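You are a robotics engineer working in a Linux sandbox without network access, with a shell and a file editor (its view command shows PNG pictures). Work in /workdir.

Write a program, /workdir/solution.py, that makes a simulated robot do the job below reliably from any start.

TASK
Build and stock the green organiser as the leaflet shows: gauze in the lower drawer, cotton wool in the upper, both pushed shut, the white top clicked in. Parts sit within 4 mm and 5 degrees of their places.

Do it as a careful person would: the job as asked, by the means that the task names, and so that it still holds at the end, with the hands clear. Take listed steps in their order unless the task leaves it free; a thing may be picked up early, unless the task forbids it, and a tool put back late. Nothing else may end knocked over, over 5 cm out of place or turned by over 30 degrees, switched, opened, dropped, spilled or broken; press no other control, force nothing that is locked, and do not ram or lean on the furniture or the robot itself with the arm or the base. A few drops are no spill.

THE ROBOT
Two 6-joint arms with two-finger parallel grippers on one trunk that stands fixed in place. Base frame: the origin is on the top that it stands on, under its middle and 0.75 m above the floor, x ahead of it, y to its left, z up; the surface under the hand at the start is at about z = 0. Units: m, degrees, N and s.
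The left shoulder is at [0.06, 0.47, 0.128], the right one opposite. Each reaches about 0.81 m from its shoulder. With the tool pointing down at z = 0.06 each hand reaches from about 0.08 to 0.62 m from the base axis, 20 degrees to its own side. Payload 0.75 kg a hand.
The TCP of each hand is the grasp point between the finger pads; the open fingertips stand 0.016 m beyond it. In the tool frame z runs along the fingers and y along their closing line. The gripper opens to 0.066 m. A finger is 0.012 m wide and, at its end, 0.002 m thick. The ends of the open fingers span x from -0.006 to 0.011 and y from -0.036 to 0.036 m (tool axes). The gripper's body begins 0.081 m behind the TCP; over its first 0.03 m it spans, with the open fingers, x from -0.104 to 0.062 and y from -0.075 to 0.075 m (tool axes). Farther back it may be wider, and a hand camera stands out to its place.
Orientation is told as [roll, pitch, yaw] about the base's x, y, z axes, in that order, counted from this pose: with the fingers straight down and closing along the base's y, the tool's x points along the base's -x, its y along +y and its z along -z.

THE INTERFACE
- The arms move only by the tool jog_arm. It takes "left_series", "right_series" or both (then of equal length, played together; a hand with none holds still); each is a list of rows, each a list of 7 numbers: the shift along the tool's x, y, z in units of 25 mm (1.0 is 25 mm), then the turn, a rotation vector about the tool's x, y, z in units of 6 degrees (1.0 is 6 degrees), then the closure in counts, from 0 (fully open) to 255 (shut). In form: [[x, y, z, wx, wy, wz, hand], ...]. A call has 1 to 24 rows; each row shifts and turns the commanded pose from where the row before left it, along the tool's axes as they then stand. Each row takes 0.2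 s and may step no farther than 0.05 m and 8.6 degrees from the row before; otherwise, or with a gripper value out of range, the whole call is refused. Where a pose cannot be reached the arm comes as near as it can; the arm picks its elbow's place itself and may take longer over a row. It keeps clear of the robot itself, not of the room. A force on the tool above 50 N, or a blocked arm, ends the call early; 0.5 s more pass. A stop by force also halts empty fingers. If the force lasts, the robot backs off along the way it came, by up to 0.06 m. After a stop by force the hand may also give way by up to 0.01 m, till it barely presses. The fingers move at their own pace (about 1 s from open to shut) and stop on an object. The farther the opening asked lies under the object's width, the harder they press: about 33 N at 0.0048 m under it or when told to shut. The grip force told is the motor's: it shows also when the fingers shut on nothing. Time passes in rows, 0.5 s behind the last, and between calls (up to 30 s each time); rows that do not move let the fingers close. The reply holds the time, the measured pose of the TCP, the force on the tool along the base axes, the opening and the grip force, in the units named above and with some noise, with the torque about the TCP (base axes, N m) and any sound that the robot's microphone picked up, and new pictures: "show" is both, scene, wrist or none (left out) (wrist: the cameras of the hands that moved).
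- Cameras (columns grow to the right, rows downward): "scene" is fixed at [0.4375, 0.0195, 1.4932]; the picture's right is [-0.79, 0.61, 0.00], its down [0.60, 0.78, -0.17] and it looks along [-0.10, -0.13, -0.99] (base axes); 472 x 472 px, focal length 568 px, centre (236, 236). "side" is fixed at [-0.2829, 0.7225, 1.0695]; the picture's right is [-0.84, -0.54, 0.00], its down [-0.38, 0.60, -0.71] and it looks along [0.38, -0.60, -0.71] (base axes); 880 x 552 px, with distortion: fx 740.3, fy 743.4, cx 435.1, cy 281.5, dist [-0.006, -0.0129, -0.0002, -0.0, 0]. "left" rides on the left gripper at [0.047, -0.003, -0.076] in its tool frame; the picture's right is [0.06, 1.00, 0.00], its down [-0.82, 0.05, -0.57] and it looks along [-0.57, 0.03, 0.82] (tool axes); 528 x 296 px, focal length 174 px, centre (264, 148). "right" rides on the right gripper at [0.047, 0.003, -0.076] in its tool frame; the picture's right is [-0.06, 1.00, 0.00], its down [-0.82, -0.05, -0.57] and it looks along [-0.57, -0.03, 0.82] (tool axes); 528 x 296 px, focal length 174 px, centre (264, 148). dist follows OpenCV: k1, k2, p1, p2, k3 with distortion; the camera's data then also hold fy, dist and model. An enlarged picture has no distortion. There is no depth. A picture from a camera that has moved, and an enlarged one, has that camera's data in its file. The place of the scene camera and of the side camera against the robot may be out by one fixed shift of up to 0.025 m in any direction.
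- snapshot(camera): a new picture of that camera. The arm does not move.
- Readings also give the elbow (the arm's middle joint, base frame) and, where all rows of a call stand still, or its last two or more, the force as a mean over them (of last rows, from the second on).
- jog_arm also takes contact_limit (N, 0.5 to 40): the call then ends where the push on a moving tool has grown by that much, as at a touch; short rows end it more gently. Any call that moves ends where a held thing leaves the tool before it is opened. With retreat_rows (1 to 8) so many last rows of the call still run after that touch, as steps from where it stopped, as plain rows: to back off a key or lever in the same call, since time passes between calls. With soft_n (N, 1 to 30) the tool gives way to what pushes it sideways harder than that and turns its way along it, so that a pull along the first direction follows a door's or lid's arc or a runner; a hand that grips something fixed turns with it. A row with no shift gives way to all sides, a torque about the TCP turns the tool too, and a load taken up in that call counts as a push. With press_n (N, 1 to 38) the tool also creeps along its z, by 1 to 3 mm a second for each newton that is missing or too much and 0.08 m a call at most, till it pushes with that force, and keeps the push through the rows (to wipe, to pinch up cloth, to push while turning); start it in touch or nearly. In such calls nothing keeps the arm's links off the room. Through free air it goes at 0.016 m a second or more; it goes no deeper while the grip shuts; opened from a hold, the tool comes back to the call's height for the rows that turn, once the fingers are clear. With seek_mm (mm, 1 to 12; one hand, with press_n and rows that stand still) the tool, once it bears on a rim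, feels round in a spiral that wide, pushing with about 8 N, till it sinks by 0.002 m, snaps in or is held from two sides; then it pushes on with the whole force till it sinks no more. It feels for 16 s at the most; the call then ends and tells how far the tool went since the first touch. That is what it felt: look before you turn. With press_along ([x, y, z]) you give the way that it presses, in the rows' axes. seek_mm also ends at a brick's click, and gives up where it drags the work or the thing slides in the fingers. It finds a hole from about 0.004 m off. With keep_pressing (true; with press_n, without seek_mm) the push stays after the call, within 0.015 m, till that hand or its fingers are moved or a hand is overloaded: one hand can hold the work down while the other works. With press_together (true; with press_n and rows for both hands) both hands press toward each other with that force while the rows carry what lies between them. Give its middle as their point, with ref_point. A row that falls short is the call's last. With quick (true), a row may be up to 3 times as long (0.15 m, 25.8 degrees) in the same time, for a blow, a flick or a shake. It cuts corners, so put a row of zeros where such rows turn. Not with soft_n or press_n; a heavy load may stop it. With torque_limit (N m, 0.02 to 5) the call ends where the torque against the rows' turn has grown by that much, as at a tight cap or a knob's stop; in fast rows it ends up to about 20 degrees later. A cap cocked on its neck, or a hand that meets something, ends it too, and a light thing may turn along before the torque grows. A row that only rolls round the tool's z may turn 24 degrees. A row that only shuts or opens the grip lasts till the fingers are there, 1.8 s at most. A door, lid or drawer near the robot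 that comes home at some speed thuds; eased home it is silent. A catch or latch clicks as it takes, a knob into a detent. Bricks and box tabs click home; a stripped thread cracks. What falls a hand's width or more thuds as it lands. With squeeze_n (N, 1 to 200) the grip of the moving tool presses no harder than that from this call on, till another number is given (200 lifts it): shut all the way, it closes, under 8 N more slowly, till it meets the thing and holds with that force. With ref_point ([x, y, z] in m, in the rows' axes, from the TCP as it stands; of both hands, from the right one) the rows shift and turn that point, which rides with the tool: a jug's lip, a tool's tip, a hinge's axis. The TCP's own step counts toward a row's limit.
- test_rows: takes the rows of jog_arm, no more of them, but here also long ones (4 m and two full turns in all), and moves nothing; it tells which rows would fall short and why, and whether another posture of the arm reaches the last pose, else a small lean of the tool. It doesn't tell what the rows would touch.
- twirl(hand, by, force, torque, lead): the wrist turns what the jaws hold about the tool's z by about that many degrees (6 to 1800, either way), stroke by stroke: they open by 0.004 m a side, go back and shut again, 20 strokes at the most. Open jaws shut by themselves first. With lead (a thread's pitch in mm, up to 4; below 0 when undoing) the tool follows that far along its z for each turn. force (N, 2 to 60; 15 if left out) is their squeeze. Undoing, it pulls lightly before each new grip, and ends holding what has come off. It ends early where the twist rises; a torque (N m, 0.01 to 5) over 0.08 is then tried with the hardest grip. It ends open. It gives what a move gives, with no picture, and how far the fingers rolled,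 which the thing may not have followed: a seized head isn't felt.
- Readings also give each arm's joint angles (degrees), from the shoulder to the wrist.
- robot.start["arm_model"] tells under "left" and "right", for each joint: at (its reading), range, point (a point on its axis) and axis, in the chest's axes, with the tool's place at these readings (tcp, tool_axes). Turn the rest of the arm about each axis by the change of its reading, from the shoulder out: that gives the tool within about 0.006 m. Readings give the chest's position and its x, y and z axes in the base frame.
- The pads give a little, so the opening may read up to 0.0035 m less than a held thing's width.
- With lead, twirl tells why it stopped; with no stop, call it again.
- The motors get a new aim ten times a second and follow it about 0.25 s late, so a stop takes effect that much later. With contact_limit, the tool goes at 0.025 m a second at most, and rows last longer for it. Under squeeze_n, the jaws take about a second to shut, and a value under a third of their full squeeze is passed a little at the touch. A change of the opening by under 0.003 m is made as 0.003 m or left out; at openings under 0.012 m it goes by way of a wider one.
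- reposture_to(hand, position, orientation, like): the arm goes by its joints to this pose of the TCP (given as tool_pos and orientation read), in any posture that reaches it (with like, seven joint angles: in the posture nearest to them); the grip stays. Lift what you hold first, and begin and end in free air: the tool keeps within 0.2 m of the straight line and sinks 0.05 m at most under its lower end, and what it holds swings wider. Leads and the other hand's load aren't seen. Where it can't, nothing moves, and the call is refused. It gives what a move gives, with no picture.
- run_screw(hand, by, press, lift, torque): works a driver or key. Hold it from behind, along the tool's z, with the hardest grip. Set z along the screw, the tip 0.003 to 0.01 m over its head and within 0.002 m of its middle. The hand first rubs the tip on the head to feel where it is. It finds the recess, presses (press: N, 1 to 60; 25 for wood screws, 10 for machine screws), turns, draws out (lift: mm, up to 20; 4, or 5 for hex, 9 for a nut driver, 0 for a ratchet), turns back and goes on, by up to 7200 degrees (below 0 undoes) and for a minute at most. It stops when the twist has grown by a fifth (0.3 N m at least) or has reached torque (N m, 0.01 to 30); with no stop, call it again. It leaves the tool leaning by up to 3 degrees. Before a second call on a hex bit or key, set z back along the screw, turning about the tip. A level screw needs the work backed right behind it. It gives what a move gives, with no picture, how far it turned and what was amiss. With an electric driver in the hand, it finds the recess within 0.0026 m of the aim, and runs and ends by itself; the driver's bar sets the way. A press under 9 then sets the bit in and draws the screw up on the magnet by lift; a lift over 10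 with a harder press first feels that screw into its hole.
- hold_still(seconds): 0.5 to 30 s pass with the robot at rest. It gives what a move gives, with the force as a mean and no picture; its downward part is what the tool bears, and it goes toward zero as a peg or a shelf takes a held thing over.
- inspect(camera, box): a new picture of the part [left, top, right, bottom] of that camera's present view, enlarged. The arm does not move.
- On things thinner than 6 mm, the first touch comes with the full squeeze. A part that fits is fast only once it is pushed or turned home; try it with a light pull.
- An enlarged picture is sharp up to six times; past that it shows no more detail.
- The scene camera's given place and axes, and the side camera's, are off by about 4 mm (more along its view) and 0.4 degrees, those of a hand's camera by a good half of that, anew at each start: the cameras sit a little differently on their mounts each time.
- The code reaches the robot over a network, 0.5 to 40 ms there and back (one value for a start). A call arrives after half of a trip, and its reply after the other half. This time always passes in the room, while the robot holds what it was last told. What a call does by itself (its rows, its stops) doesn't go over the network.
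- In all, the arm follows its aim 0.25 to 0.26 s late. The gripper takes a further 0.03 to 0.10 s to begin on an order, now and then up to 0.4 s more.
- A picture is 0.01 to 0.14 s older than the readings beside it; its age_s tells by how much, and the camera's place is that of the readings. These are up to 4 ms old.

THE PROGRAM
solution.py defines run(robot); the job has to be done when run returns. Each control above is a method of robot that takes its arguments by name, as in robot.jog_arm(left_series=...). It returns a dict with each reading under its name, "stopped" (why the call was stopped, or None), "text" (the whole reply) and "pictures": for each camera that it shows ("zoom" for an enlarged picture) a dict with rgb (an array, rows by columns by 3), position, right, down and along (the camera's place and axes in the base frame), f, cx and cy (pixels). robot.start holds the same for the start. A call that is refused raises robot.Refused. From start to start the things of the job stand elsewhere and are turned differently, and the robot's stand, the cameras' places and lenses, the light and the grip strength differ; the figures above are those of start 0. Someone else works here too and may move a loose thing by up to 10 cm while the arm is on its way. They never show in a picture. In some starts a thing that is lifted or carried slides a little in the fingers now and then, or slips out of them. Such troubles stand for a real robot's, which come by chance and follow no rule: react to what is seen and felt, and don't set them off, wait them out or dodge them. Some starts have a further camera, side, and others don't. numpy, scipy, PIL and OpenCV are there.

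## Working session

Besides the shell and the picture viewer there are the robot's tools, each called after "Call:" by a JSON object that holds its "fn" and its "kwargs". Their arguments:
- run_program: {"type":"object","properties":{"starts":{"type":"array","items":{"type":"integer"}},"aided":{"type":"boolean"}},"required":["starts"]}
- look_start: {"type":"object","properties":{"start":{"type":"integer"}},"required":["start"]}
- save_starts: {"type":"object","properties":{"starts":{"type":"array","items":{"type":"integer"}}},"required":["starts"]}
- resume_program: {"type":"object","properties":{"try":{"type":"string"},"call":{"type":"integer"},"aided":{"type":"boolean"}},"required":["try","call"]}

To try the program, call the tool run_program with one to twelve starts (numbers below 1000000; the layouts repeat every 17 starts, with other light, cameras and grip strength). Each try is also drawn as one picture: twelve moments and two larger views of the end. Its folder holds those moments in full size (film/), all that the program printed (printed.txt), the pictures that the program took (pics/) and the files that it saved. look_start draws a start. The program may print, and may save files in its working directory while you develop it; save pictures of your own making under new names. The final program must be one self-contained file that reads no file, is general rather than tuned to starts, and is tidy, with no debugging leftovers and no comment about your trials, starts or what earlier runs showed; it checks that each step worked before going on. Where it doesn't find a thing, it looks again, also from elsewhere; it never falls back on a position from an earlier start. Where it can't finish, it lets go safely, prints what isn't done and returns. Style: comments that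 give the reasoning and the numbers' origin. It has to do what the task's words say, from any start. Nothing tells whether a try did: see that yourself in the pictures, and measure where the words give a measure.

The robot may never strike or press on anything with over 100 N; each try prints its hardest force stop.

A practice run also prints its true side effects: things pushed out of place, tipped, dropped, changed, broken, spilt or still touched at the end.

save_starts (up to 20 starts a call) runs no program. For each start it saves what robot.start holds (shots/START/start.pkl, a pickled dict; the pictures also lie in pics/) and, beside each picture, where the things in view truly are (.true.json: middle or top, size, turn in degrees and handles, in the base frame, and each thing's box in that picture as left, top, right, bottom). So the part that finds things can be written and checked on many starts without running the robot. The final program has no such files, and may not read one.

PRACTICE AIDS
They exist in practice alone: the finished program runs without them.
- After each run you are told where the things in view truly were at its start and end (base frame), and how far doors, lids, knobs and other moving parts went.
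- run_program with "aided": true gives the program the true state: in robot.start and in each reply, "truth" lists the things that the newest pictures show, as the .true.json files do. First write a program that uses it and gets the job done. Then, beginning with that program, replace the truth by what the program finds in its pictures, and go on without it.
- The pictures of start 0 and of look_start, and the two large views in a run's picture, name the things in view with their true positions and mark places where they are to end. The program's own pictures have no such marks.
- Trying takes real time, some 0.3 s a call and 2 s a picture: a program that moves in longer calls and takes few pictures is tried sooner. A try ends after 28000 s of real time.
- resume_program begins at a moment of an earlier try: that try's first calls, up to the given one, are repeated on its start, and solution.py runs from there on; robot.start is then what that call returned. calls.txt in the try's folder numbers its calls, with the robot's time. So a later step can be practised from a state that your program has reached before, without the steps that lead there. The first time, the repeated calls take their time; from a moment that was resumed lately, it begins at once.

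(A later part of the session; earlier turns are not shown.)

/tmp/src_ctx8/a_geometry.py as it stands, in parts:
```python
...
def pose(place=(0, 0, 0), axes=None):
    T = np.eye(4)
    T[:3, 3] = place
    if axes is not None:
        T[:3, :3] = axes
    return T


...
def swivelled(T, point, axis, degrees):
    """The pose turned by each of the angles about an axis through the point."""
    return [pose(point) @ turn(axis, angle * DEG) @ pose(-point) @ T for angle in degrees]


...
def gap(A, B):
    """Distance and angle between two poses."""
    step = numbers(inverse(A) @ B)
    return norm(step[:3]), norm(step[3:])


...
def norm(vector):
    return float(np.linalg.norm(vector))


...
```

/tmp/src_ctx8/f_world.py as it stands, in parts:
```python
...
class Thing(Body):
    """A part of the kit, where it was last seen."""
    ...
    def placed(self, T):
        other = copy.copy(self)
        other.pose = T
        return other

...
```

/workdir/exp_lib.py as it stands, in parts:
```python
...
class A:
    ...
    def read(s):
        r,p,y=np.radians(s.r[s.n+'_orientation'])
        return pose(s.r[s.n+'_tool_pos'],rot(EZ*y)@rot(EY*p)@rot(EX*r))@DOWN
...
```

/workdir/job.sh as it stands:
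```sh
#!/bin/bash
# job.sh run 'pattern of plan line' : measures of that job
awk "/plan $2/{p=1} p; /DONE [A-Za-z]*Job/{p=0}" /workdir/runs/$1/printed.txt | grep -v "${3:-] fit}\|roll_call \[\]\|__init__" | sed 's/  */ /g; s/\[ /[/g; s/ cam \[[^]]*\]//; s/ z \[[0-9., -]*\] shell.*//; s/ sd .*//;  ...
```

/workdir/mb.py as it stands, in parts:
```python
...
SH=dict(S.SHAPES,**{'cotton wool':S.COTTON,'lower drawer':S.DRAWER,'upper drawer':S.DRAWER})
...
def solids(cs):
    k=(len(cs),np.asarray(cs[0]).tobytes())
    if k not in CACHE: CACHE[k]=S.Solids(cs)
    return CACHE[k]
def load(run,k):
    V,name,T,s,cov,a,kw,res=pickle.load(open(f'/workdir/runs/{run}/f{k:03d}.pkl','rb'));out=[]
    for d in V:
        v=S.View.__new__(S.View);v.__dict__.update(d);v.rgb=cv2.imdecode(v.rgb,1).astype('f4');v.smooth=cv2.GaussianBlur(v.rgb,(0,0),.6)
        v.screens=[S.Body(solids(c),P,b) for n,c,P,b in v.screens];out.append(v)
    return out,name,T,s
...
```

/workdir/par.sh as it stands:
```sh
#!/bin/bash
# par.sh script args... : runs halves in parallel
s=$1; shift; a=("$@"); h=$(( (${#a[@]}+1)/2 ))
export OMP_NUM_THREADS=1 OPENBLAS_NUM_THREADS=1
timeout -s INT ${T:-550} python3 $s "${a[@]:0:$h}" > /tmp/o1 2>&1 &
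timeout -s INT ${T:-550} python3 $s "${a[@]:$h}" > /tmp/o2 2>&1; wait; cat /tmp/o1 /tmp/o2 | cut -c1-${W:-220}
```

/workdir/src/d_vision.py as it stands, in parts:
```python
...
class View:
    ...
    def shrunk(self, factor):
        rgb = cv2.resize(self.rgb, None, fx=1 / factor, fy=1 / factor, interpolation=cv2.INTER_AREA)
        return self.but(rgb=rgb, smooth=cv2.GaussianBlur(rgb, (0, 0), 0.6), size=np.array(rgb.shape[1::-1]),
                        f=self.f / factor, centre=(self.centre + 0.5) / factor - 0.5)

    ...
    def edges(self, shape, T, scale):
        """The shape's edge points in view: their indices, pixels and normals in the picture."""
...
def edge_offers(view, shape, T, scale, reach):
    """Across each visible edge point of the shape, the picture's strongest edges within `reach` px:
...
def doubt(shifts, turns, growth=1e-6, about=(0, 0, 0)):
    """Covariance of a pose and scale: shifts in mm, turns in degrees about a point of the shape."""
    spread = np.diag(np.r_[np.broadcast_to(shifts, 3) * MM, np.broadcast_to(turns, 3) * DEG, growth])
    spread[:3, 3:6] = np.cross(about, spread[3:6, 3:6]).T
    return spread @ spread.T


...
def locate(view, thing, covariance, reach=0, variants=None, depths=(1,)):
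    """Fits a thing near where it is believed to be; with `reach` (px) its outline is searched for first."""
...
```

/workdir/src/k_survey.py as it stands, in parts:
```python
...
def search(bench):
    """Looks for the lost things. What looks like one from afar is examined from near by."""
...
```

```bash
cd /workdir && cat > an49.py <<'EOF'
from mb import *
from collections import defaultdict
R=defaultdict(list)
for run in sys.argv[1:]:
    for l in open(f'/workdir/runs/{run}/printed.txt').read().split('] plan')[1:]:
        ms=re.findall(r'\] fit (\d+) ([^:*]+)(\*?): match ([\d.]+) sup (\d+) ev (-?\d+)',l.split('] take')[0].split('roll_call')[0].split('examine')[0])
        if len(ms)>=2 and 'divider' not in ms[0][1]: R[ms[0][1].split()[-1]].append((float(ms[0][3]),float(ms[1][3]),run[-3:],ms[0][0]))
for k,v in R.items():
    a=np.array([x[:2] for x in v]);print(k,len(v),np.median(a,0),[x for x in sorted(v) if min(x[:2])<.6])
EOF
python3 an49.py $(ls runs | grep '^02[345]') | tr -d "'"; ./job.sh 025_start105 Bottle; ./job.sh 025_start106 Bottle
```

```text
bottle 32 [0.6  0.62] [(0.32, 0.74, 108, 344), (0.5, 0.51, 111, 248), (0.52, 0.4, 112, 172), (0.53, 0.53, 104, 303), (0.54, 0.56, 103, 272), (0.54, 0.57, 107, 361), (0.56, 0.52, 105, 180), (0.56, 0.52, 118, 312), (0.56, 0.56, 111, 250), (0.56, 0.63, 110, 358), (0.57, 0.52, 107, 363), (0.58, 0.58, 115, 163), (0.59, 0.57, 104, 308), (0.59, 0.62, 107, 395), (0.6, 0.57, 109, 438), (0.6, 0.59, 118, 308)]
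drawer 38 [0.8  0.77] [(0.42, 0.4, 108, 307), (0.43, 0.37, 108, 156)]
gauze 24 [0.87 0.88] [(0.89, 0.06, 110, 246)]
wool 18 [0.6  0.66] [(0.53, 0.61, 107, 348), (0.53, 0.63, 109, 384), (0.56, 0.6, 116, 193), (0.56, 0.65, 115, 156), (0.56, 0.74, 102, 321), (0.57, 0.57, 113, 150), (0.58, 0.65, 112, 164), (0.58, 0.73, 105, 159), (0.59, 0.77, 108, 336), (0.65, 0.07, 104, 274)]
top 17 [0.55 0.49] [(0.47, 0.46, 115, 180), (0.47, 0.47, 109, 470), (0.49, 0.39, 111, 272), (0.49, 0.47, 135, 372), (0.51, 0.51, 112, 187), (0.52, 0.49, 103, 340), (0.52, 0.49, 107, 427), (0.54, 0.42, 105, 215), (0.55, 0.52, 113, 171), (0.56, 0.44, 102, 370), (0.57, 0.49, 110, 422), (0.69, 0.59, 135, 404)]
shell 3 [0.75 0.71] []
c526] plan BottleJob bottle right cost [0.93] z [-0.61 -0.35 -0.71]
c535] take ('width', 0.0238, 28.0) 11.1s
c547] [81.49 47.2 115.12 0.17 -0.96 -119.84] ERR [-0.52 0.67 -1.92] yaw 36.2 tilt 1
c552] [81.5 47.18 72.27 -0.34 -0.16 -120.26] ERR [0.25 0.25 -2.27] yaw 36.7 tilt 1
c561] [79.4 49.37 14.79 -0.35 0.68 -120.09] ERR [0.21 0.98 -3.13] yaw 36.9 tilt 1
c573] [81.72 50.32 1.02 -0.01 -0.07 -0.02] ERR [-0.93 0.59 -1.67] yaw -24.0 tilt 0
c573] plan BottleJob bottle right cost [1.09] z [0. 0.71 -0.71]
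c587] take ('width', 0.0238, 28.1) 18.5s
c593] [81.21 48.16 117.21 0.31 -1.75 0.2 ] ERR [-2.22 -0.25 -0.59] yaw -23.8 tilt 0
c598] [81.47 46.45 72.46 -0.63 1.49 0.17] ERR [-1.36 -0. -1.08] yaw -23.8 tilt 2
c607] [82.21 46.11 75.53 -0.53 0.37 -0.73] ERR [-0.68 0.44 -1.59] yaw -23.7 tilt 1
c617] [80.45 49.64 14.59 0.9 0.58 -0.95] ERR [-0.61 -0.22 -2.37] yaw -24.9 tilt 1
c622] [81.58 47.38 13.24 0.34 -0.15 -0.56] ERR [-1.01 -0.11 -2.88] yaw -24.6 tilt 1
c629] [79.24 47.83 0.98 0.05 -0.09 0.02] ERR [-0.64 -0.45 -1.72] yaw -25.0 tilt 0
c629] plan BottleJob bottle right cost [1.02] z [0. 0.71 -0.71]
c641] take ('width', 0.0238, 28.2) 16.3s
c648] [80.38 45.97 118.34 -0.46 0.35 0.46] ERR [-0.77 0.12 0.71] yaw -25.5 tilt 1
c653] [80.75 46.29 74.43 -0.38 0.29 -0.28] ERR [-0.42 0.38 -1.83] yaw -25.3 tilt 1
c659] [81.01 46.84 12.13 0.17 0.26 0. ] ERR [-0.16 0.41 -3.13] yaw -25.0 tilt 0
c666] [80.14 46.77 1.25 0.04 -0.03 -0.03] ERR [-0.47 0.41 -1.41] yaw -25.0 tilt 0
c666] do DONE BottleJob bottle [1.68 0.2 1.1 ] 233.6s
c504] plan BottleJob bottle right cost [1.15] z [0.61 0.35 -0.71]
c517] take ('width', 0.0211, 32.2) 14.0s
c527] [82.15 44.45 116.47 -0.42 -0.28 59.16] ERR [-0.96 -1.23 -2.86] yaw -1.8 tilt 1
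c532] [80.97 47.04 75.12 -0.36 -0.01 60.04] ERR [-2.04 -0.53 -2.59] yaw -2.0 tilt 0
c538] [79.97 48.3 13.74 0.42 0.54 60.21] ERR [-2.31 -0.63 -3.54] yaw -0.8 tilt 1
c550] [82.71 49.08 1.1 0.1 -0.04 0. ] ERR [-2.28 -0.72 -2.29] yaw 29.0 tilt 0
c550] plan BottleJob bottle right cost [1.38] z [0. 0. -1.]
c564] take ('width', 0.0211, 32.1) 22.7s
c572] [83.07 47.32 118.5 -0.05 -0.34 -0.15] ERR [-2.14 -1.34 -0.82] yaw 27.9 tilt 0
c577] [82.68 48.16 70.27 0.09 -0.4 -0.42] ERR [-1.59 -0.71 -2.48] yaw 27.6 tilt 0
c583] [81.81 46.58 74. -0.08 -0.2 -1.18] ERR [-1.21 -1.2 -1.72] yaw 27.8 tilt 0
c588] [81.14 46.42 14.07 -0.24 0.16 -0.11] ERR [-1.54 -1.21 -3.2 ] yaw 26.9 tilt 0
c595] [79.14 45.96 1.77 -0.09 -0.01 -0.02] ERR [-1.66 -0.97 -1.61] yaw 27.0 tilt 0
c595] plan BottleJob bottle right cost [0.98] z [0. 0. -1.]
c608] take ('width', 0.0211, 32.4) 16.5s
c615] [80.86 47.64 117.09 -0.05 0.05 0.24] ERR [-1.99 -1.16 -3.24] yaw 28.2 tilt 0
c620] [82.85 47.25 71.43 0.03 -0.52 -0.04] ERR [-1.46 -0.57 -2.32] yaw 29.0 tilt 1
c626] [82.48 47. 13.23 -0.18 0.02 1.17] ERR [-1.31 -0.62 -3.05] yaw 29.2 tilt 0
c637] [80.87 46.88 1.51 0.02 0.03 -0.01] ERR [-1.94 -1. -1.87] yaw 28.0 tilt 0
c637] do DONE BottleJob bottle [0.7 0.03 0.71] 209.9s
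```

```bash
cd /workdir && cat > an49.py <<'EOF'
from mb import *
from collections import defaultdict
from scipy.linalg import eigh
R=defaultdict(list)
def hold(view,t):
    stray = t.shape.roughness * view.f / np.linalg.norm(t.centre - view.camera[:3, 3])
    if stray>1: view=view.shrunk(stray)
    place,merit,weight,motion=S.edge_offers(view,t.shape,t.pose,t.scale,3);n=view.edges(t.shape,t.pose,t.scale)[2]
    met=(merit*np.exp(-.5*(place/1.5)**2)).max(1)
    return eigh((n.T*weight*met)@n+1*np.eye(2),(n.T*weight)@n+2*np.eye(2))[0][0]
for run in sys.argv[1:]:
    for l in open(f'/workdir/runs/{run}/printed.txt').read().split('] plan')[1:]:
        ms=re.findall(r'\] fit (\d+) ([^:*]+)(\*?): match ([\d.]+) sup (\d+) ev (-?\d+)',l.split('] take')[0].split('roll_call')[0].split('examine')[0])
        if len(ms)>=2 and ms[0][2]:
            k=int(ms[0][0]);V,name,T,s=load(run,k);t=S.Thing(name,SH[name],T,s);lean=3 if 'div' in name else 1
            def sight(t):
                f=S.locate(V[0],t,S.doubt((4,4,2),(lean,1,2),about=t.solids.middle),30,S.swivelled(t.pose,t.centre,t.pose[:3,0],range(-2*lean,2*lean+1,2)));return f
            f=sight(t);h=hold(V[0],t.placed(f.pose))
            ax=np.eye(3)[np.argmax((t.solids.high-t.solids.low)[:2])];fs=[]
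            for sg in(-1,1):
                g=sight(t.placed(T@S.pose(ax*.04*sg)))
                if g.match>.35 and S.gap(g.pose,f.pose)[0]>.01: fs.append((round(g.match,2),round(hold(V[0],t.placed(g.pose)),2)))
            R[name.split()[-1]].append((round(h,2),round(f.match,2),run[-3:],k,fs))
pickle.dump(R,open(f'/tmp/h{sys.argv[1]}.pkl','wb'))
EOF
rm -f /tmp/h0*.pkl; ./par.sh an49.py $(ls runs | grep '^02[345]'); python3 - <<'EOF'
import pickle,glob,numpy as np
R={}
for f in glob.glob('/tmp/h0*.pkl'):
    for k,v in pickle.load(open(f,'rb')).items(): R.setdefault(k,[]).extend(v)
for k,v in R.items():
    F=np.array([x for r in v for x in r[4]]).reshape(-1,2)
    print(k,len(v),'true',[(float(x[0]),float(x[1]),*x[2:4]) for x in sorted(v)[:5]],'\n   false',len(F),len(F) and (np.percentile(F[:,1],(50,80,95,100)).round(2),np.percentile(F[:,0],(50,80,100)).round(2)))
EOF
```

```text
divider 104 true [(0.37, 0.73, '110', 172), (0.37, 0.74, '109', 191), (0.45, 0.61, '117', 163), (0.47, 0.68, '117', 91), (0.48, 0.82, '113', 65)] 
   false 198 (array([0.29, 0.4 , 0.53, 0.82]), array([0.57, 0.68, 0.93]))
bottle 32 true [(0.39, 0.32, '108', 344), (0.52, 0.56, '118', 312), (0.54, 0.56, '105', 180), (0.6, 0.56, '111', 250), (0.64, 0.54, '103', 272)] 
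   false 5 (array([0.36, 0.42, 0.43, 0.44]), array([0.36, 0.36, 0.37]))
drawer 38 true [(0.2, 0.43, '108', 156), (0.54, 0.42, '108', 307), (0.61, 0.63, '105', 108), (0.63, 0.81, '107', 264), (0.69, 0.85, '108', 126)] 
   false 74 (array([0.26, 0.37, 0.46, 0.51]), array([0.54, 0.67, 0.79]))
gauze 24 true [(0.87, 0.9, '135', 149), (0.89, 0.87, '116', 132), (0.9, 0.86, '108', 150), (0.91, 0.85, '112', 137), (0.91, 0.86, '116', 129)] 
   false 48 (array([0.4 , 0.46, 0.48, 0.49]), array([0.67, 0.72, 0.75]))
wool 18 true [(0.56, 0.61, '106', 144), (0.67, 0.53, '107', 348), (0.67, 0.58, '112', 164), (0.75, 0.56, '116', 193), (0.79, 0.56, '102', 321)] 
   false 24 (array([0.14, 0.18, 0.21, 0.24]), array([0.4 , 0.45, 0.51]))
top 17 true [(0.39, 0.46, '135', 372), (0.39, 0.47, '109', 470), (0.52, 0.51, '112', 187), (0.52, 0.54, '105', 215), (0.53, 0.49, '111', 272)] 
   false 26 (array([0.28, 0.39, 0.42, 0.46]), array([0.39, 0.41, 0.55]))
shell 3 true [(0.84, 0.75, '134', 134), (0.85, 0.77, '134', 144), (0.86, 0.75, '114', 126)] 
   false 6 (array([0.43, 0.44, 0.45, 0.45]), array([0.44, 0.5 , 0.5 ]))
```

```bash
cd /workdir && cat > an50.py <<'EOF'
exec(open('an49.py').read().split('for run in')[0])
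for run in sys.argv[1:]:
    L=open(f'/workdir/runs/{run}/printed.txt').read().split('\n')
    for i,l in enumerate(L):
        if '] examine' in l and '] fit' in L[i-1]:
            ms=[re.search(r'\] fit (\d+) .*match ([\d.]+).* ev (-?\w+)',x).groups() for x in L[i-1-('drawer' in l):i] if '] fit' in x]
            m=max(ms,key=lambda m:float(m[2]));k=int(m[0]);V,name,T,s=load(run,k);P=pickle.load(open(f'/workdir/runs/{run}/f{k:03d}.pkl','rb'))[-1]
            t=S.Thing(name,SH.get(name,S.RACK),P,s)
            try: h=hold(V[0],t)
            except: continue
            R[name.split()[-1]].append((round(float(h),2),float(m[1]),run[-3:],k,' True' in l))
for k,v in R.items():
    print(k,len(v),[x[:4] for x in sorted(v) if x[4]][:5],'\n    false',[x[:4] for x in sorted(v) if not x[4]][-3:])
EOF
python3 an50.py $(ls runs | grep '^02[345]') | tr -d "'"
```

```text
board 20 [(0.6, 0.57, 134, 29), (0.6, 0.62, 113, 29), (0.64, 0.63, 108, 29), (0.67, 0.58, 117, 29), (0.69, 0.53, 110, 29)] 
    false []
drawer 44 [(0.5, 0.42, 108, 305), (0.65, 0.79, 116, 31), (0.67, 0.8, 134, 30), (0.68, 0.7, 135, 30), (0.69, 0.67, 117, 32)] 
    false [(0.34, 0.36, 108, 300), (0.39, 0.35, 108, 296), (0.42, 0.39, 108, 302)]
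gauze 23 [(0.53, 0.76, 134, 34), (0.59, 0.83, 117, 34), (0.81, 0.87, 135, 34), (0.84, 0.85, 112, 34), (0.9, 0.74, 109, 34)] 
    false [(0.13, 0.2, 110, 248)]
wool 22 [(0.8, 0.61, 106, 35), (0.82, 0.59, 113, 35), (0.83, 0.59, 108, 35), (0.83, 0.6, 103, 35), (0.84, 0.65, 104, 35)] 
    false [(0.08, 0.13, 104, 276)]
top 20 [(0.67, 0.68, 109, 36), (0.69, 0.68, 104, 36), (0.71, 0.54, 102, 36), (0.74, 0.81, 111, 36), (0.77, 0.72, 107, 36)] 
    false []
bottle 34 [(0.54, 0.51, 106, 37), (0.7, 0.61, 103, 37), (0.71, 0.63, 104, 305), (0.73, 0.55, 135, 37), (0.73, 0.59, 112, 37)] 
    false [(0.28, 0.2, 121, 38), (0.3, 0.25, 121, 36), (0.37, 0.36, 108, 346)]
shell 8 [(0.52, 0.44, 114, 175), (0.78, 0.69, 108, 329), (0.81, 0.7, 134, 136), (0.81, 0.72, 104, 446), (0.81, 0.73, 114, 128)] 
    false [(0.24, 0.14, 108, 328), (0.38, 0.25, 104, 445)]
```

```bash
cd /workdir && for r in 112 113; do echo == $r; grep '] measure\|] plan\|reach_for' runs/025_start$r/printed.txt | sed 's/  */ /g; s/\[ /[/g; s/ cam \[[^]]*\]//; s/ z \[[0-9., -]*\] shell/ shell/; s/^\[[0-9]*s //; s/measure //; s/ at \[.*//; s/ [0-9.]*s$//' | python3 -c "
import sys,re
L=sys.stdin.read().split('\n');last=None;show=set()
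for i,l in enumerate(L):
    m=re.search(r'shell \[(.*?), (.*?),',l)
    if m:
        p=complex(float(m[1]),float(m[2]))
        if last and abs(p-last)>.0025: show|={i-1,i,i+1}
        last=p
for i in sorted(show): print(L[i][:150])"; done; ./job.sh 025_start112 Top | tail -12; for r in 108 112 114; do ./job.sh 025_start$r 'DividerJob left' | sed -n 5,9p; done
```

```text
== 112
c385] [-73.92 -153.67 8.63 -1.18 0.06 0.21] ERR [2.88 -0.67 -1.47] yaw 1.2 tilt 1 shell [0.375, -0.064, 0.048] -87.0
c394] [-71.74 -145.78 4.27 -0.35 0.28 1.27] ERR [0.48 0.6 -0.96] yaw 0.3 tilt 1 shell [0.38, -0.063, 0.048] -89.0
c399] [-68.99 -160.59 2.29 -0.56 -0.44 1.44] ERR [0.26 -0.23 -1.93] yaw 0.4 tilt 1 shell [0.38, -0.063, 0.048] -89.0
== 113
c392] [-75.12 -1.25 105.25 0.07 0.25 -0.1 ] ERR [-0.45 -0.02 -2.53] yaw -0.1 tilt 0 shell [0.404, -0.091, 0.056] -93.0
c400] [-74.96 -1.29 4.04 -0.08 -0.05 -0.2 ] ERR [-0.37 0.96 -2.42] yaw -0.2 tilt 0 shell [0.404, -0.088, 0.056] -93.0
c402] plan DrawerJob upper drawer left cost [0.68]
c430] [-74.46 -154.58 50.46 -0.39 0.03 -0.08] ERR [-1.18 1.02 -1.23] yaw -0.1 tilt 0 shell [0.404, -0.088, 0.056] -93.0
c440] [-69.52 -148.07 48.47 -0.21 -0.37 -0.15] ERR [-1.53 3.49 -1.49] yaw -0.1 tilt 1 shell [0.411, -0.089, 0.056] -94.0
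c445] [-72.99 -162.29 49.41 -0.59 0.03 0.84] ERR [-2.08 0.88 -1.38] yaw -0.2 tilt 1 shell [0.411, -0.089, 0.056] -94.0
c450] [-74.83 -153.04 49.93 0.57 -0.05 0.38] ERR [-1.49 0.02 -1.93] yaw -0.6 tilt 1 shell [0.411, -0.089, 0.056] -94.0
c457] [-73.63 -141.03 48.01 0.41 -0.06 0.39] ERR [-1.22 0.49 -2.08] yaw 0.4 tilt 0 shell [0.414, -0.09, 0.056] -94.0
c464] [-73.91 -59.1 47.17 -0.13 0.18 0.23] ERR [-0.03 0.77 -0.96] yaw 0.2 tilt 0 shell [0.414, -0.091, 0.056] -94.0
c507] [-74.81 -2.04 104.87 -0.3 0.34 0.25] ERR [0.75 2.71 7.96] yaw 0.2 tilt 3 shell [0.414, -0.091, 0.056] -94.0
c515] [-74.67 -5.09 51.78 -1.56 -0.11 -0.99] ERR [0.81 -0.45 1.21] yaw -1.0 tilt 0 shell [0.413, -0.088, 0.056] -94.0
c517] plan BottleJob bottle right cost [0.82]
c663] [-74.22 0.05 92.37 -0.04 -0.74 179.7 ] ERR [0.04 -0.02 -2.44] yaw 0.7 tilt 0
c679] [-74.03 -1.1 83.66 4.25 0.71 179.59] ERR [0.64 -1.04 -11.25] yaw 0.6 tilt 0
c681] reach_for left cost [0.56] z [0.07 -0.2 -0.98] width 0.0 32.4s
c683] SOUND heard: snap [('heard', 'snap')]
c688] [-74.05 -0.6 82.87 -3.1 -0.65 -179.82] ERR [1.5 -0.55 -11.03] yaw 0.1 tilt 0
c695] [-75.65 0.59 86.49 -2.92 0.14 179.65] ERR [-0.66 0.61 -7.38] yaw -0.3 tilt 0
c696] reach_for left cost [1.17] z [0.22 -0.26 -0.94] width 0.0 18.8s
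c702] [-71.29 0.41 85.36 -2.18 -1.95 -179.6 ] ERR [4.21 0.92 -8.52] yaw -0.6 tilt 0
c710] [-74.29 0.27 89.27 3.54 -1.02 -179.69] ERR [0.66 0.69 -4.57] yaw -0.7 tilt 0
c711] reach_for left cost [0.68] z [0.07 -0.2 -0.98] width 0.0 16.3s
c717] [-73.73 -0.08 90.76 1.91 -0.67 -179.59] ERR [0.37 0.29 -3.07] yaw -0.6 tilt 0
c717] do DONE TopJob top [1.14 0.38 2.71] 188.2s
c218] [20.27 -48.04 50.99 0.37 0.05 -89.76] ERR [-1. -0.25 -1.05] yaw -0.8 tilt 0
c224] [20. -48.84 30.92 0.3 -0.52 -90.1 ] ERR [-0.34 -0.08 -0.35] yaw -1.1 tilt 0
c231] [19.67 -48.79 -0.82 0.91 -0.46 -89.75] ERR [-0.84 -0.18 -4.63] yaw -0.8 tilt 0
c231] plan DividerJob left short divider right cost [1.42] z [-0.1 0. -0.99]
c242] take ('width', 0.0018, 33.5) 18.3s
c198] [20.75 -48.46 48.21 -0.23 -0.36 -89.48] ERR [0.47 0.33 -1.06] yaw 1.5 tilt 0
c208] [20.19 -48.88 32.13 0.58 0.28 -90.42] ERR [-0.08 0.58 -0.31] yaw 0.6 tilt 1
c215] [19.87 -47.85 7.85 -0.02 -0.08 -90.65] ERR [0.65 1.78 5.18] yaw 0.4 tilt 0
c215] plan DividerJob left short divider right cost [1.13] z [0.1 0. -0.99]
c228] take ('width', 0.0014, 33.6) 14.9s
c213] [20.21 -49.04 49.74 -0.05 -0.12 -89.92] ERR [0.26 -1.1 0.04] yaw 0.1 tilt 0
c218] [20.22 -49.44 31.11 -0.12 -0.16 -90.27] ERR [0.04 -0.51 1.81] yaw -0.3 tilt 0
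c225] [19.66 -48.98 6.48 -0.39 -0.47 -89.83] ERR [0.42 0.34 4.38] yaw -0.8 tilt 0
c225] plan DividerJob left short divider right cost [1.08] z [0.1 0. -0.99]
c239] take ('width', 0.0017, 24.9) 22.4s
```

```bash
cd /workdir && wc src/*.py && cat mk.sh ed.py && cp -r src /tmp/src_ctx9
```

```text
   119    367   2898 src/a_geometry.py
   175   1068   9114 src/b_shapes.py
   153   1377   8817 src/c_models.py
   283   2008  15828 src/d_vision.py
   102    850   5857 src/e_body.py
    65    403   3000 src/f_world.py
   316   1835  15835 src/g_arm.py
   145    852   7561 src/h_bench.py
   119    834   7158 src/i_watch.py
   192   1183  10688 src/k_survey.py
   349   2149  18577 src/m_jobs.py
   321   1814  14000 src/n_parts.py
    55    272   2571 src/z_main.py
  2394  15012 121904 total
#!/bin/bash
cd /workdir; 
cat src/[a-z]_*.py dev_truth.py dev_tail.py ${1:-e.py} > solution.py; python3 -c "import solution"
def sub(f,a,b,n=1):
    s=open(f).read();assert a in s,(f,a);open(f,'w').write(s.replace(a,b,n))
def cut(f,a,b,new):
    s=open(f).read();i=s.index(a);k=s.index(b,i) if b else len(s);open(f,'w').write(s[:i]+new+s[k:])
import glob
A,B,C,D,E,F,G,H,I=(glob.glob(f'/workdir/src/{c}_*.py')[0] for c in 'abcdefghi');M='/workdir/src/m_jobs.py';T='/workdir/dev_tail.py'
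K='/workdir/src/k_survey.py';N='/workdir/src/n_parts.py';Z='/workdir/src/z_main.py'
```

```bash
cd /workdir && cat src/m_jobs.py
```

```text
# --------------------------------------------------------------------------------------
# Taking a thing and putting it in its place
# --------------------------------------------------------------------------------------

LIFT = shift(z=26 * MM)          # clears the boards and the rack's pegs
BACK = shift(z=-35 * MM)         # along the tool: takes the fingertips off what they held
SHUT_TIPS = box((-6 * MM, 6 * MM), (-2.4 * MM, 2.4 * MM), (TIP,))
AWKWARD = 10                     # a plan that costs more strains the arm or the grip
FINGER_POINTS = box((-0.02, 0.02), (-0.02, 0.02), (0,))


def rate(arm, costs, tools, stages, enough=40):
    """Adds to each option's cost the strain and the tightness of its row of tool poses; infinite if it won't do.
    A stage is a slice of the rows, with the hand and the obstacles that it has to clear there.
    The options are tried in the order of their promise, till enough good ones are found."""
    rated = np.full(len(costs), np.inf)
    if not len(costs):
        return rated
    q = arm.chain.joints(np.array(tools))
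    promise = costs + arm.strain(q).max(1)
    promise[np.abs(np.diff(q, axis=1)).max((1, 2)) > 60 * DEG] = np.inf
    order = np.argsort(promise)[:np.isfinite(promise).sum()]
    for first in range(0, len(order), 30):
        if np.isfinite(rated).sum() < enough:
            batch = order[first:first + 30]
            rated[batch] = promise[batch]
            for part, hand, obstacles in stages:
                if len(batch):
                    room = arm.clearance(q[batch, part].reshape(-1, 6), hand, obstacles).reshape(len(batch), -1).min(1)
                    rated[batch] += np.where(room < 0.8 * MM, np.inf, 2 * (1 - room / FREE) ** 2)
                    batch = batch[np.isfinite(rated[batch])]
    return rated


def cheapest(options, limit=np.inf):
    """The rest of the option whose first item, its cost, is least."""
    cost, *rest = min(options, key=lambda option: option[0], default=[np.inf])
    if cost >= limit:
        raise Setback("no arm can get there")
    return rest


class Job:
    """Subclasses give the grasps and the ways. A way is a row of the thing's poses in the shell:
    in free air, hovering just before it enters, at the entrance, and on to where it is let go."""

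    opening, release = 28 * MM, 16 * MM   # of the fingers, to take the thing and to let it go
    squeeze = 200                         # N; 200 is no limit
    thin = True                           # whether it is held by a thin wall
    stirred = True                        # whether it is stirred if it snags
    lean = 1                              # degrees by which it may stand askew before it is taken
    turns = HALF_TURNS                    # that leave the thing as it is
    slants = (30, 58)                     # of the watching camera, in degrees from straight down
    allowed = (0.6, 0.6, 1.5)             # mm along the shell's axes by which the thing may miss before it enters
    play = ((3, 2), (9, 6))               # mm and degrees by which it settles when let go: as a rule, and at worst
    tolerance = (3.5, 3.5, 3.5)           # mm by which it may seem off when it is home; the cameras err by up to 3

    def __init__(self, bench, thing):
        self.bench, self.shell, self.thing = bench, bench.shell, thing
        self.arm = self.grasp = self.way = self.watch = self.shell_corners = None
        self.cramped = False              # whether the thing lies under the shelf or nearly so
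        self.failed = []                  # grasps that have been tried in vain
        self.errands = 0                  # moves that have been made to prepare this job

    # ---- planning

    def pinches(self, edge, depth, yaw=0, cost=0.0, tilts=range(-60, 61, 10), leans=(0,)):
        """Costs and tool poses (thing's frame) with the fingertips `depth` beyond a point of its upper edge.
        A tilt keeps the pads flat on the thing; a lean does not."""
        return [(cost + (tilt / 50) ** 2 + (lean / 7) ** 2, self.thing.at(*edge) @ turn(EZ, yaw * DEG) @ turn(EX, lean * DEG)
                 @ turn(EY, tilt * DEG) @ DOWN @ flip @ shift(z=depth - TIP)) for tilt in tilts for lean in leans for flip in HALF_TURNS]

    def settled(self, grasp):
        """A thin wall turns till it lies flat between the pads."""
        closing = grasp[:3, 1]
        return pose(grasp[:3, 3], rot(np.cross(closing, closing.round())) @ grasp[:3, :3]) if self.thin else grasp

    def leading_points(self):
        """The corners of what enters first (thing's frame)."""
        low, high = self.thing.solids.low, self.thing.solids.high
        return box((low[0], high[0]), (low[1], high[1]), (0, min(high[2], 25 * MM)))

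    def taking(self, arm, grasp):
        tool = self.thing.pose @ grasp
        depth = self.shell.corners[:, 2].max() - self.thing.corners[:, 2].min() if self.bench.in_shell(self.thing) else 0
        # Under the shelf the elbow has no room to rise, so there the thing is lifted slantwise, the way the hand came.
        lift = shift(*tool[:2, 2] * BACK[2, 3] * self.cramped, max(LIFT[2, 3], depth + 10 * MM))
        return [arm.chain.eased(tool @ BACK), tool, arm.chain.eased(lift @ tool)]

    def putting(self, arm, grasp, way):
        above = shift(z=max(0, self.shell.solids.high[2] + 18 * MM - way[0][2, 3])) @ way[0]
        tools = self.shell.pose @ np.array([above, *way]) @ grasp
        return [*map(arm.chain.eased, tools[:2]), *tools[2:], arm.chain.eased(tools[-1] @ BACK)]

    def misgiving(self, grasp):
        """What speaks against a grasp as the thing lies. The pads should close along a level line, or they would
        tip it; near the shelf, the hand should come from the open side; and what has failed may fail again."""
        tool = inverse(self.bench.workplace) @ self.thing.pose @ grasp
        return 10 * tool[2, 1] ** 2 + 4 * (0.8 + tool[1, 2]) * self.cramped + sum(4 * (grasp[:3, 2] @ other[:3, 2] > 0.9) for other in self.failed)

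    def open_ways(self, obstacles):
        near = [body for body in self.bench.around_shell if body in obstacles]
        return [(cost, np.array(way) @ symmetry) for cost, way in self.ways()
                if not any(meet(body, self.thing.placed(self.shell.pose @ T)) for body in near for T in way) for symmetry in self.turns]

    def options(self, arm, grasps, ways, obstacles):
        pairs = [(cost + more, grasp, way) for cost, grasp in grasps if cost < np.inf for more, way in ways]
        costs = rate(arm, [pair[0] for pair in pairs], [self.putting(arm, self.settled(grasp), way) for _, grasp, way in pairs],
                     [(slice(None), Hand(self.release), obstacles)], 80)
        return [(cost, arm, *pair[1:]) for cost, pair in zip(costs, pairs)]

    def plan(self, limit=np.inf, ignored=()):
        """Chooses the arm, the grasp and the way. Returns the bodies that they will fill."""
        bench, thing = self.bench, self.thing
        table, *obstacles = [body for body in bench.bodies(but=thing) if body not in ignored]
        ways = self.open_ways(obstacles)
        self.cramped = apply(inverse(bench.workplace), thing.centre)[1] < 60 * MM and thing.shape in HANDLING
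        costs, grasps = zip(*[(cost + self.misgiving(grasp), grasp) for cost, grasp in self.grasps()])
        options = []
        for arm in bench.arms:
            rated = rate(arm, costs, [self.taking(arm, grasp) for grasp in grasps],
                         [(slice(2), Hand(self.opening), [table, thing, *bench.boards]),
                          (slice(3), Hand(self.opening), [body for body in obstacles if body not in bench.boards])], 150)
            options += self.options(arm, zip(rated, grasps), ways, [table, *obstacles])
        self.arm, self.grasp, self.way = cheapest(options, limit)
        postures = self.arm.chain.joints(np.array(self.taking(self.arm, self.grasp) + self.putting(self.arm, self.settled(self.grasp), self.way)))
        return self.arm.bodies(postures, Hand(self.opening)) + [thing.placed(self.shell.pose @ T) for T in self.way]

    def try_plan(self, limit=np.inf, ignored=()):
        with suppress(Setback):
            return self.plan(limit, ignored)
        return []

    def prepare(self):
        """Plans, or returns an errand that has to come first: to move what is in the way,
        to bring the thing to where both arms reach it, or to shift the shell."""
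        bench, thing = self.bench, self.thing
        if self.try_plan(AWKWARD):
            return None
        others = [other for other in bench.loose if other is not thing and other.shape in HANDLING]
        needed = self.try_plan(AWKWARD, others)
        errands = [SetAside(HANDLING[other.shape](bench, other), needed) for other in others if any(meet(other, body) for body in needed)]
        if not needed and thing.shape in HANDLING and self.open_ways(bench.fixtures + bench.boards):
            errands = [SetAside(self, [])]
        shifts = [ShiftShell(self, [] if needed else others), *(ShiftShell(errand, []) for errand in errands)]
        for errand in errands + shifts if self.errands < 3 else shifts[:1] + errands:
            if errand.try_plan():
                self.errands += 1
                return errand
        self.plan()
        return None

    # ---- taking

    def sight(self, reach):
        thing = self.thing
        view = self.bench.look(self.arm, thing.corners, 15 * MM)
        leaning = swivelled(thing.pose, thing.centre, thing.pose[:3, 0], range(-2 * self.lean, 2 * self.lean + 1, 2))
        fit = locate(view, thing, doubt((4, 4, 2), (self.lean, 1, 2), about=thing.solids.middle), reach, leaning)
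        if fit.match < 0.35:
            self.bench.lose(thing)
            raise Setback(f"the {thing.name} is not where it was")
        thing.pose = fit.pose

    def take(self):
        arm, thing = self.arm, self.thing
        thing.haunts = [thing.pose]
        self.failed.append(self.grasp)
        above = [arm.chain.eased(thing.pose @ self.grasp @ shift(z=-back)) for back in (0.11, 0.085, 0.06, 0.035, 0)]
        above = arm.chain.joints(np.array(above))
        arm.other.give_way(arm.bodies(above, Hand(), 25 * MM))
        free = arm.is_free(above, arm.obstacles(), Hand()) & (arm.strain(above) < np.inf)
        if free[:3].any():
            arm.travel(above[free.argmax()])
            arm.set_opening(FULL_OPENING)
        else:
            arm.set_opening(self.opening)
            arm.travel(above[3])
        self.sight(30)
        arm.set_opening(self.opening)
        arm.glide(self.taking(arm, self.grasp)[0], speed=0.1)
        self.sight(0)
        before, goal, lifted = self.taking(arm, self.grasp)
        arm.steer(before, FINGER_POINTS, goal[:3, :3] / (3 * MM, 1.5 * MM, 5 * MM))
        with arm.venture():
            arm.glide(goal)
            arm.steer(goal, FINGER_POINTS, goal[:3, :3] / (2 * MM, 1 * MM, 1.5 * MM))
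            arm.set_opening(0, squeeze_n=self.squeeze)
            if not (EMPTY < arm.hand.opening < 4.5 * MM if self.thin else arm.hand.opening > 14 * MM):
                arm.set_opening(self.opening)
                raise Setback(f"the fingers did not shut on the {thing.name} alone")
        # The pads centre and square the thing; what the hand missed by in their plane stays.
        miss = numbers(inverse(goal) @ arm.tool) * (1, 0, 1, 0, 1, 0)
        arm.hand.load, arm.hand.grip = thing, inverse(self.settled(self.grasp) @ small(miss))
        arm.hand.source = [lifted @ inverse(goal) @ arm.tool, arm.tool]
        arm.glide(arm.hand.source[0], speed=0.04)
        self.failed.pop()

    # ---- putting

    def tool_for(self, place):
        return self.shell.pose @ place @ inverse(self.arm.hand.grip)

    def misses(self, place, points=None):
        """By how much points of the thing (else the leading ones) miss a place, along the shell's axes."""
        points = self.leading_points() if points is None else points
        return apply(inverse(self.shell.pose) @ self.thing.pose, points) - apply(place, points)

    @property
    def gauge(self):
        return self.shell.pose[:3, :3] / self.allowed / MM

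    def measure(self, shell_only=False):
        self.watch.measure(shell_only)
        if np.abs(self.shell.corners - self.shell_corners).max() > 18 * MM:
            raise Setback("the shell has moved")

    def bring_over(self):
        """Chooses the way anew for the grip as it is, and takes the thing to above it. Returns the way's postures."""
        arm, obstacles = self.arm, self.bench.bodies(but=self.thing)
        _, grasp, self.way = cheapest(self.options(arm, [(0, inverse(arm.hand.grip))], self.open_ways(obstacles), obstacles))
        postures = arm.chain.joints(np.array(self.putting(arm, grasp, self.way)))
        arm.other.give_way(arm.bodies(postures, arm.hand, 15 * MM))
        arm.travel(postures[0])
        return postures

    def carry(self):
        postures = self.bring_over()
        self.shell_corners, self.thing.haunts = self.shell.corners, [self.shell.pose @ self.home]
        self.watch = Watch(self, self.shell.pose @ self.way[2], [postures[3], *postures], self.leading_points(), self.gauge)
        if sweep(*postures[:2]) > 10 * MM:
            self.measure(shell_only=True)
            self.arm.glide(self.arm.chain.eased(self.tool_for(self.way[0])), speed=0.1)
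        self.measure()

    def steer_to(self, place, slack=1):
        self.arm.steer(self.tool_for(place), apply(self.arm.hand.grip, self.leading_points()), self.gauge / slack)

    def hover(self, place):
        """Brings the thing to a place in free air, as the cameras see it."""
        for slack in (3, 1, 1):
            if np.abs(self.misses(place)).max() > 3 * MM:
                self.steer_to(place, slack)
                self.measure()
        self.steer_to(place)

    def advance(self, places):
        """Goes through the poses and tells whether the thing has got that far."""
        onward = unit(places[-1][:3, 3] - self.way[1][:3, 3]).round()
        stirs = [shift(2 * MM * math.cos(k * math.pi / 2), 2 * MM * math.sin(k * math.pi / 2)) @ places[-1] for k in range(7)]
        for path in (places, [*stirs, places[-1]])[:1 + self.stirred]:
            self.arm.glide(*map(self.tool_for, path), speed=0.02, in_air=False)
            self.measure()
            misses = self.misses(places[-1])
            if np.abs(misses - np.outer((misses @ onward).clip(0), onward)).max() < 3.5 * MM:
                return True
        return False

    def enter(self, *steps):
        for _ in range(4):
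            self.hover(self.way[1])
            before = self.arm.tool
            with self.arm.venture():
                if all(self.advance(places) for places in steps):
                    return
            self.arm.glide(before, speed=0.03, in_air=False)
            self.measure()
        raise Setback(f"the {self.thing.name} does not go in")

    def leave(self, place):
        arm = self.arm
        arm.glide(self.tool_for(place), speed=0.04, in_air=False)
        arm.hand.load = None
        arm.set_opening(self.release)
        arm.glide(arm.chain.eased(arm.tool @ BACK), in_air=False)

    def reach_for(self, point, stroke, lean):
        """Brings shut fingertips before a point (mm) of the thing, to push it by a stroke (shell's frame).
        The fingers had best point along `lean`. Returns the tool's pose at the touch."""
        bench, thing, axes = self.bench, self.thing, self.shell.pose[:3, :3]
        along, options = unit(axes @ stroke), []

        def tools(hand):
            touch = pose((thing.pose @ thing.at(*point))[:3, 3]) @ hand
            return [LIFT @ pose(-15 * MM * along) @ touch, pose(-8 * MM * along) @ touch, touch, pose(axes @ stroke) @ touch]

        costs, hands = [], []
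        for tilt, bearing, spin in itertools.product(range(4, 61, 8), range(0, 360, 20), range(0, 360, 45)):
            hand = turn(EZ, bearing * DEG) @ turn(EX, tilt * DEG) @ DOWN @ turn(EZ, spin * DEG)
            tips, aslant = apply(hand, SHUT_TIPS), math.acos(hand[:3, 2] @ unit(axes @ lean))
            if aslant < 45 * DEG and hand[:3, 2] @ along > 0.4:
                costs.append((aslant / (35 * DEG)) ** 2)
                hands.append(pose(-tips[tips @ along > (tips @ along).max() - 1 * MM].mean(0)) @ hand)
        stages = [(slice(4), Hand(0), bench.bodies(but=thing)), (slice(2), Hand(0), [thing])]
        for arm in bench.arms:
            options += zip(rate(arm, costs, [tools(hand) for hand in hands], stages), itertools.repeat(arm), hands)
        self.arm, hand = arm, _ = cheapest(options)
        postures = arm.chain.joints(np.array(tools(hand)))
        arm.other.give_way(arm.bodies(postures, Hand(0), 10 * MM))
        arm.set_opening(0, squeeze_n=200)
        arm.travel(postures[0])
        self.shell_corners = self.shell.corners
        self.watch = Watch(self, self.shell.pose @ self.home, [postures[2], *postures], thing.solids.bounds, np.eye(3))
        self.measure()
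        _, before, touch, _ = tools(hand)
        arm.glide(before)
        arm.steer(before, [TIP * EZ], np.eye(3) / (2 * MM))
        return touch

    # ---- the whole

    def offset(self):
        """How far the thing's corners lie from home at most, along each of the shell's axes (mm)."""
        return min((np.abs(self.misses(self.home @ T, self.thing.solids.bounds)).max(0) for T in self.turns), key=norm) / MM

    def is_home(self):
        return (self.offset() < self.tolerance).all()

    def needs_push(self):
        return False

    def do(self):
        bench, in_doubt, setbacks = self.bench, True, []
        for _ in range(20):
            try:
                if in_doubt:
                    roll_call(bench)
                in_doubt = False
                if self.thing in bench.lost or self.shell in bench.lost:
                    break
                if bench.holds(self.thing):
                    self.put()
                elif self.is_home():
                    return
                elif self.needs_push():
                    self.push()
                elif errand := self.prepare():
                    errand.do()
                else:
                    self.take()
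            except Setback as setback:
                print(f"{self.thing.name}: {setback}")
                in_doubt = True
                setbacks.append(str(setback))
                if setbacks.count(str(setback)) > 3:
                    break
        raise Setback(f"the {self.thing.name} could not be {'found' if self.thing in bench.lost else 'put in its place'}")
```

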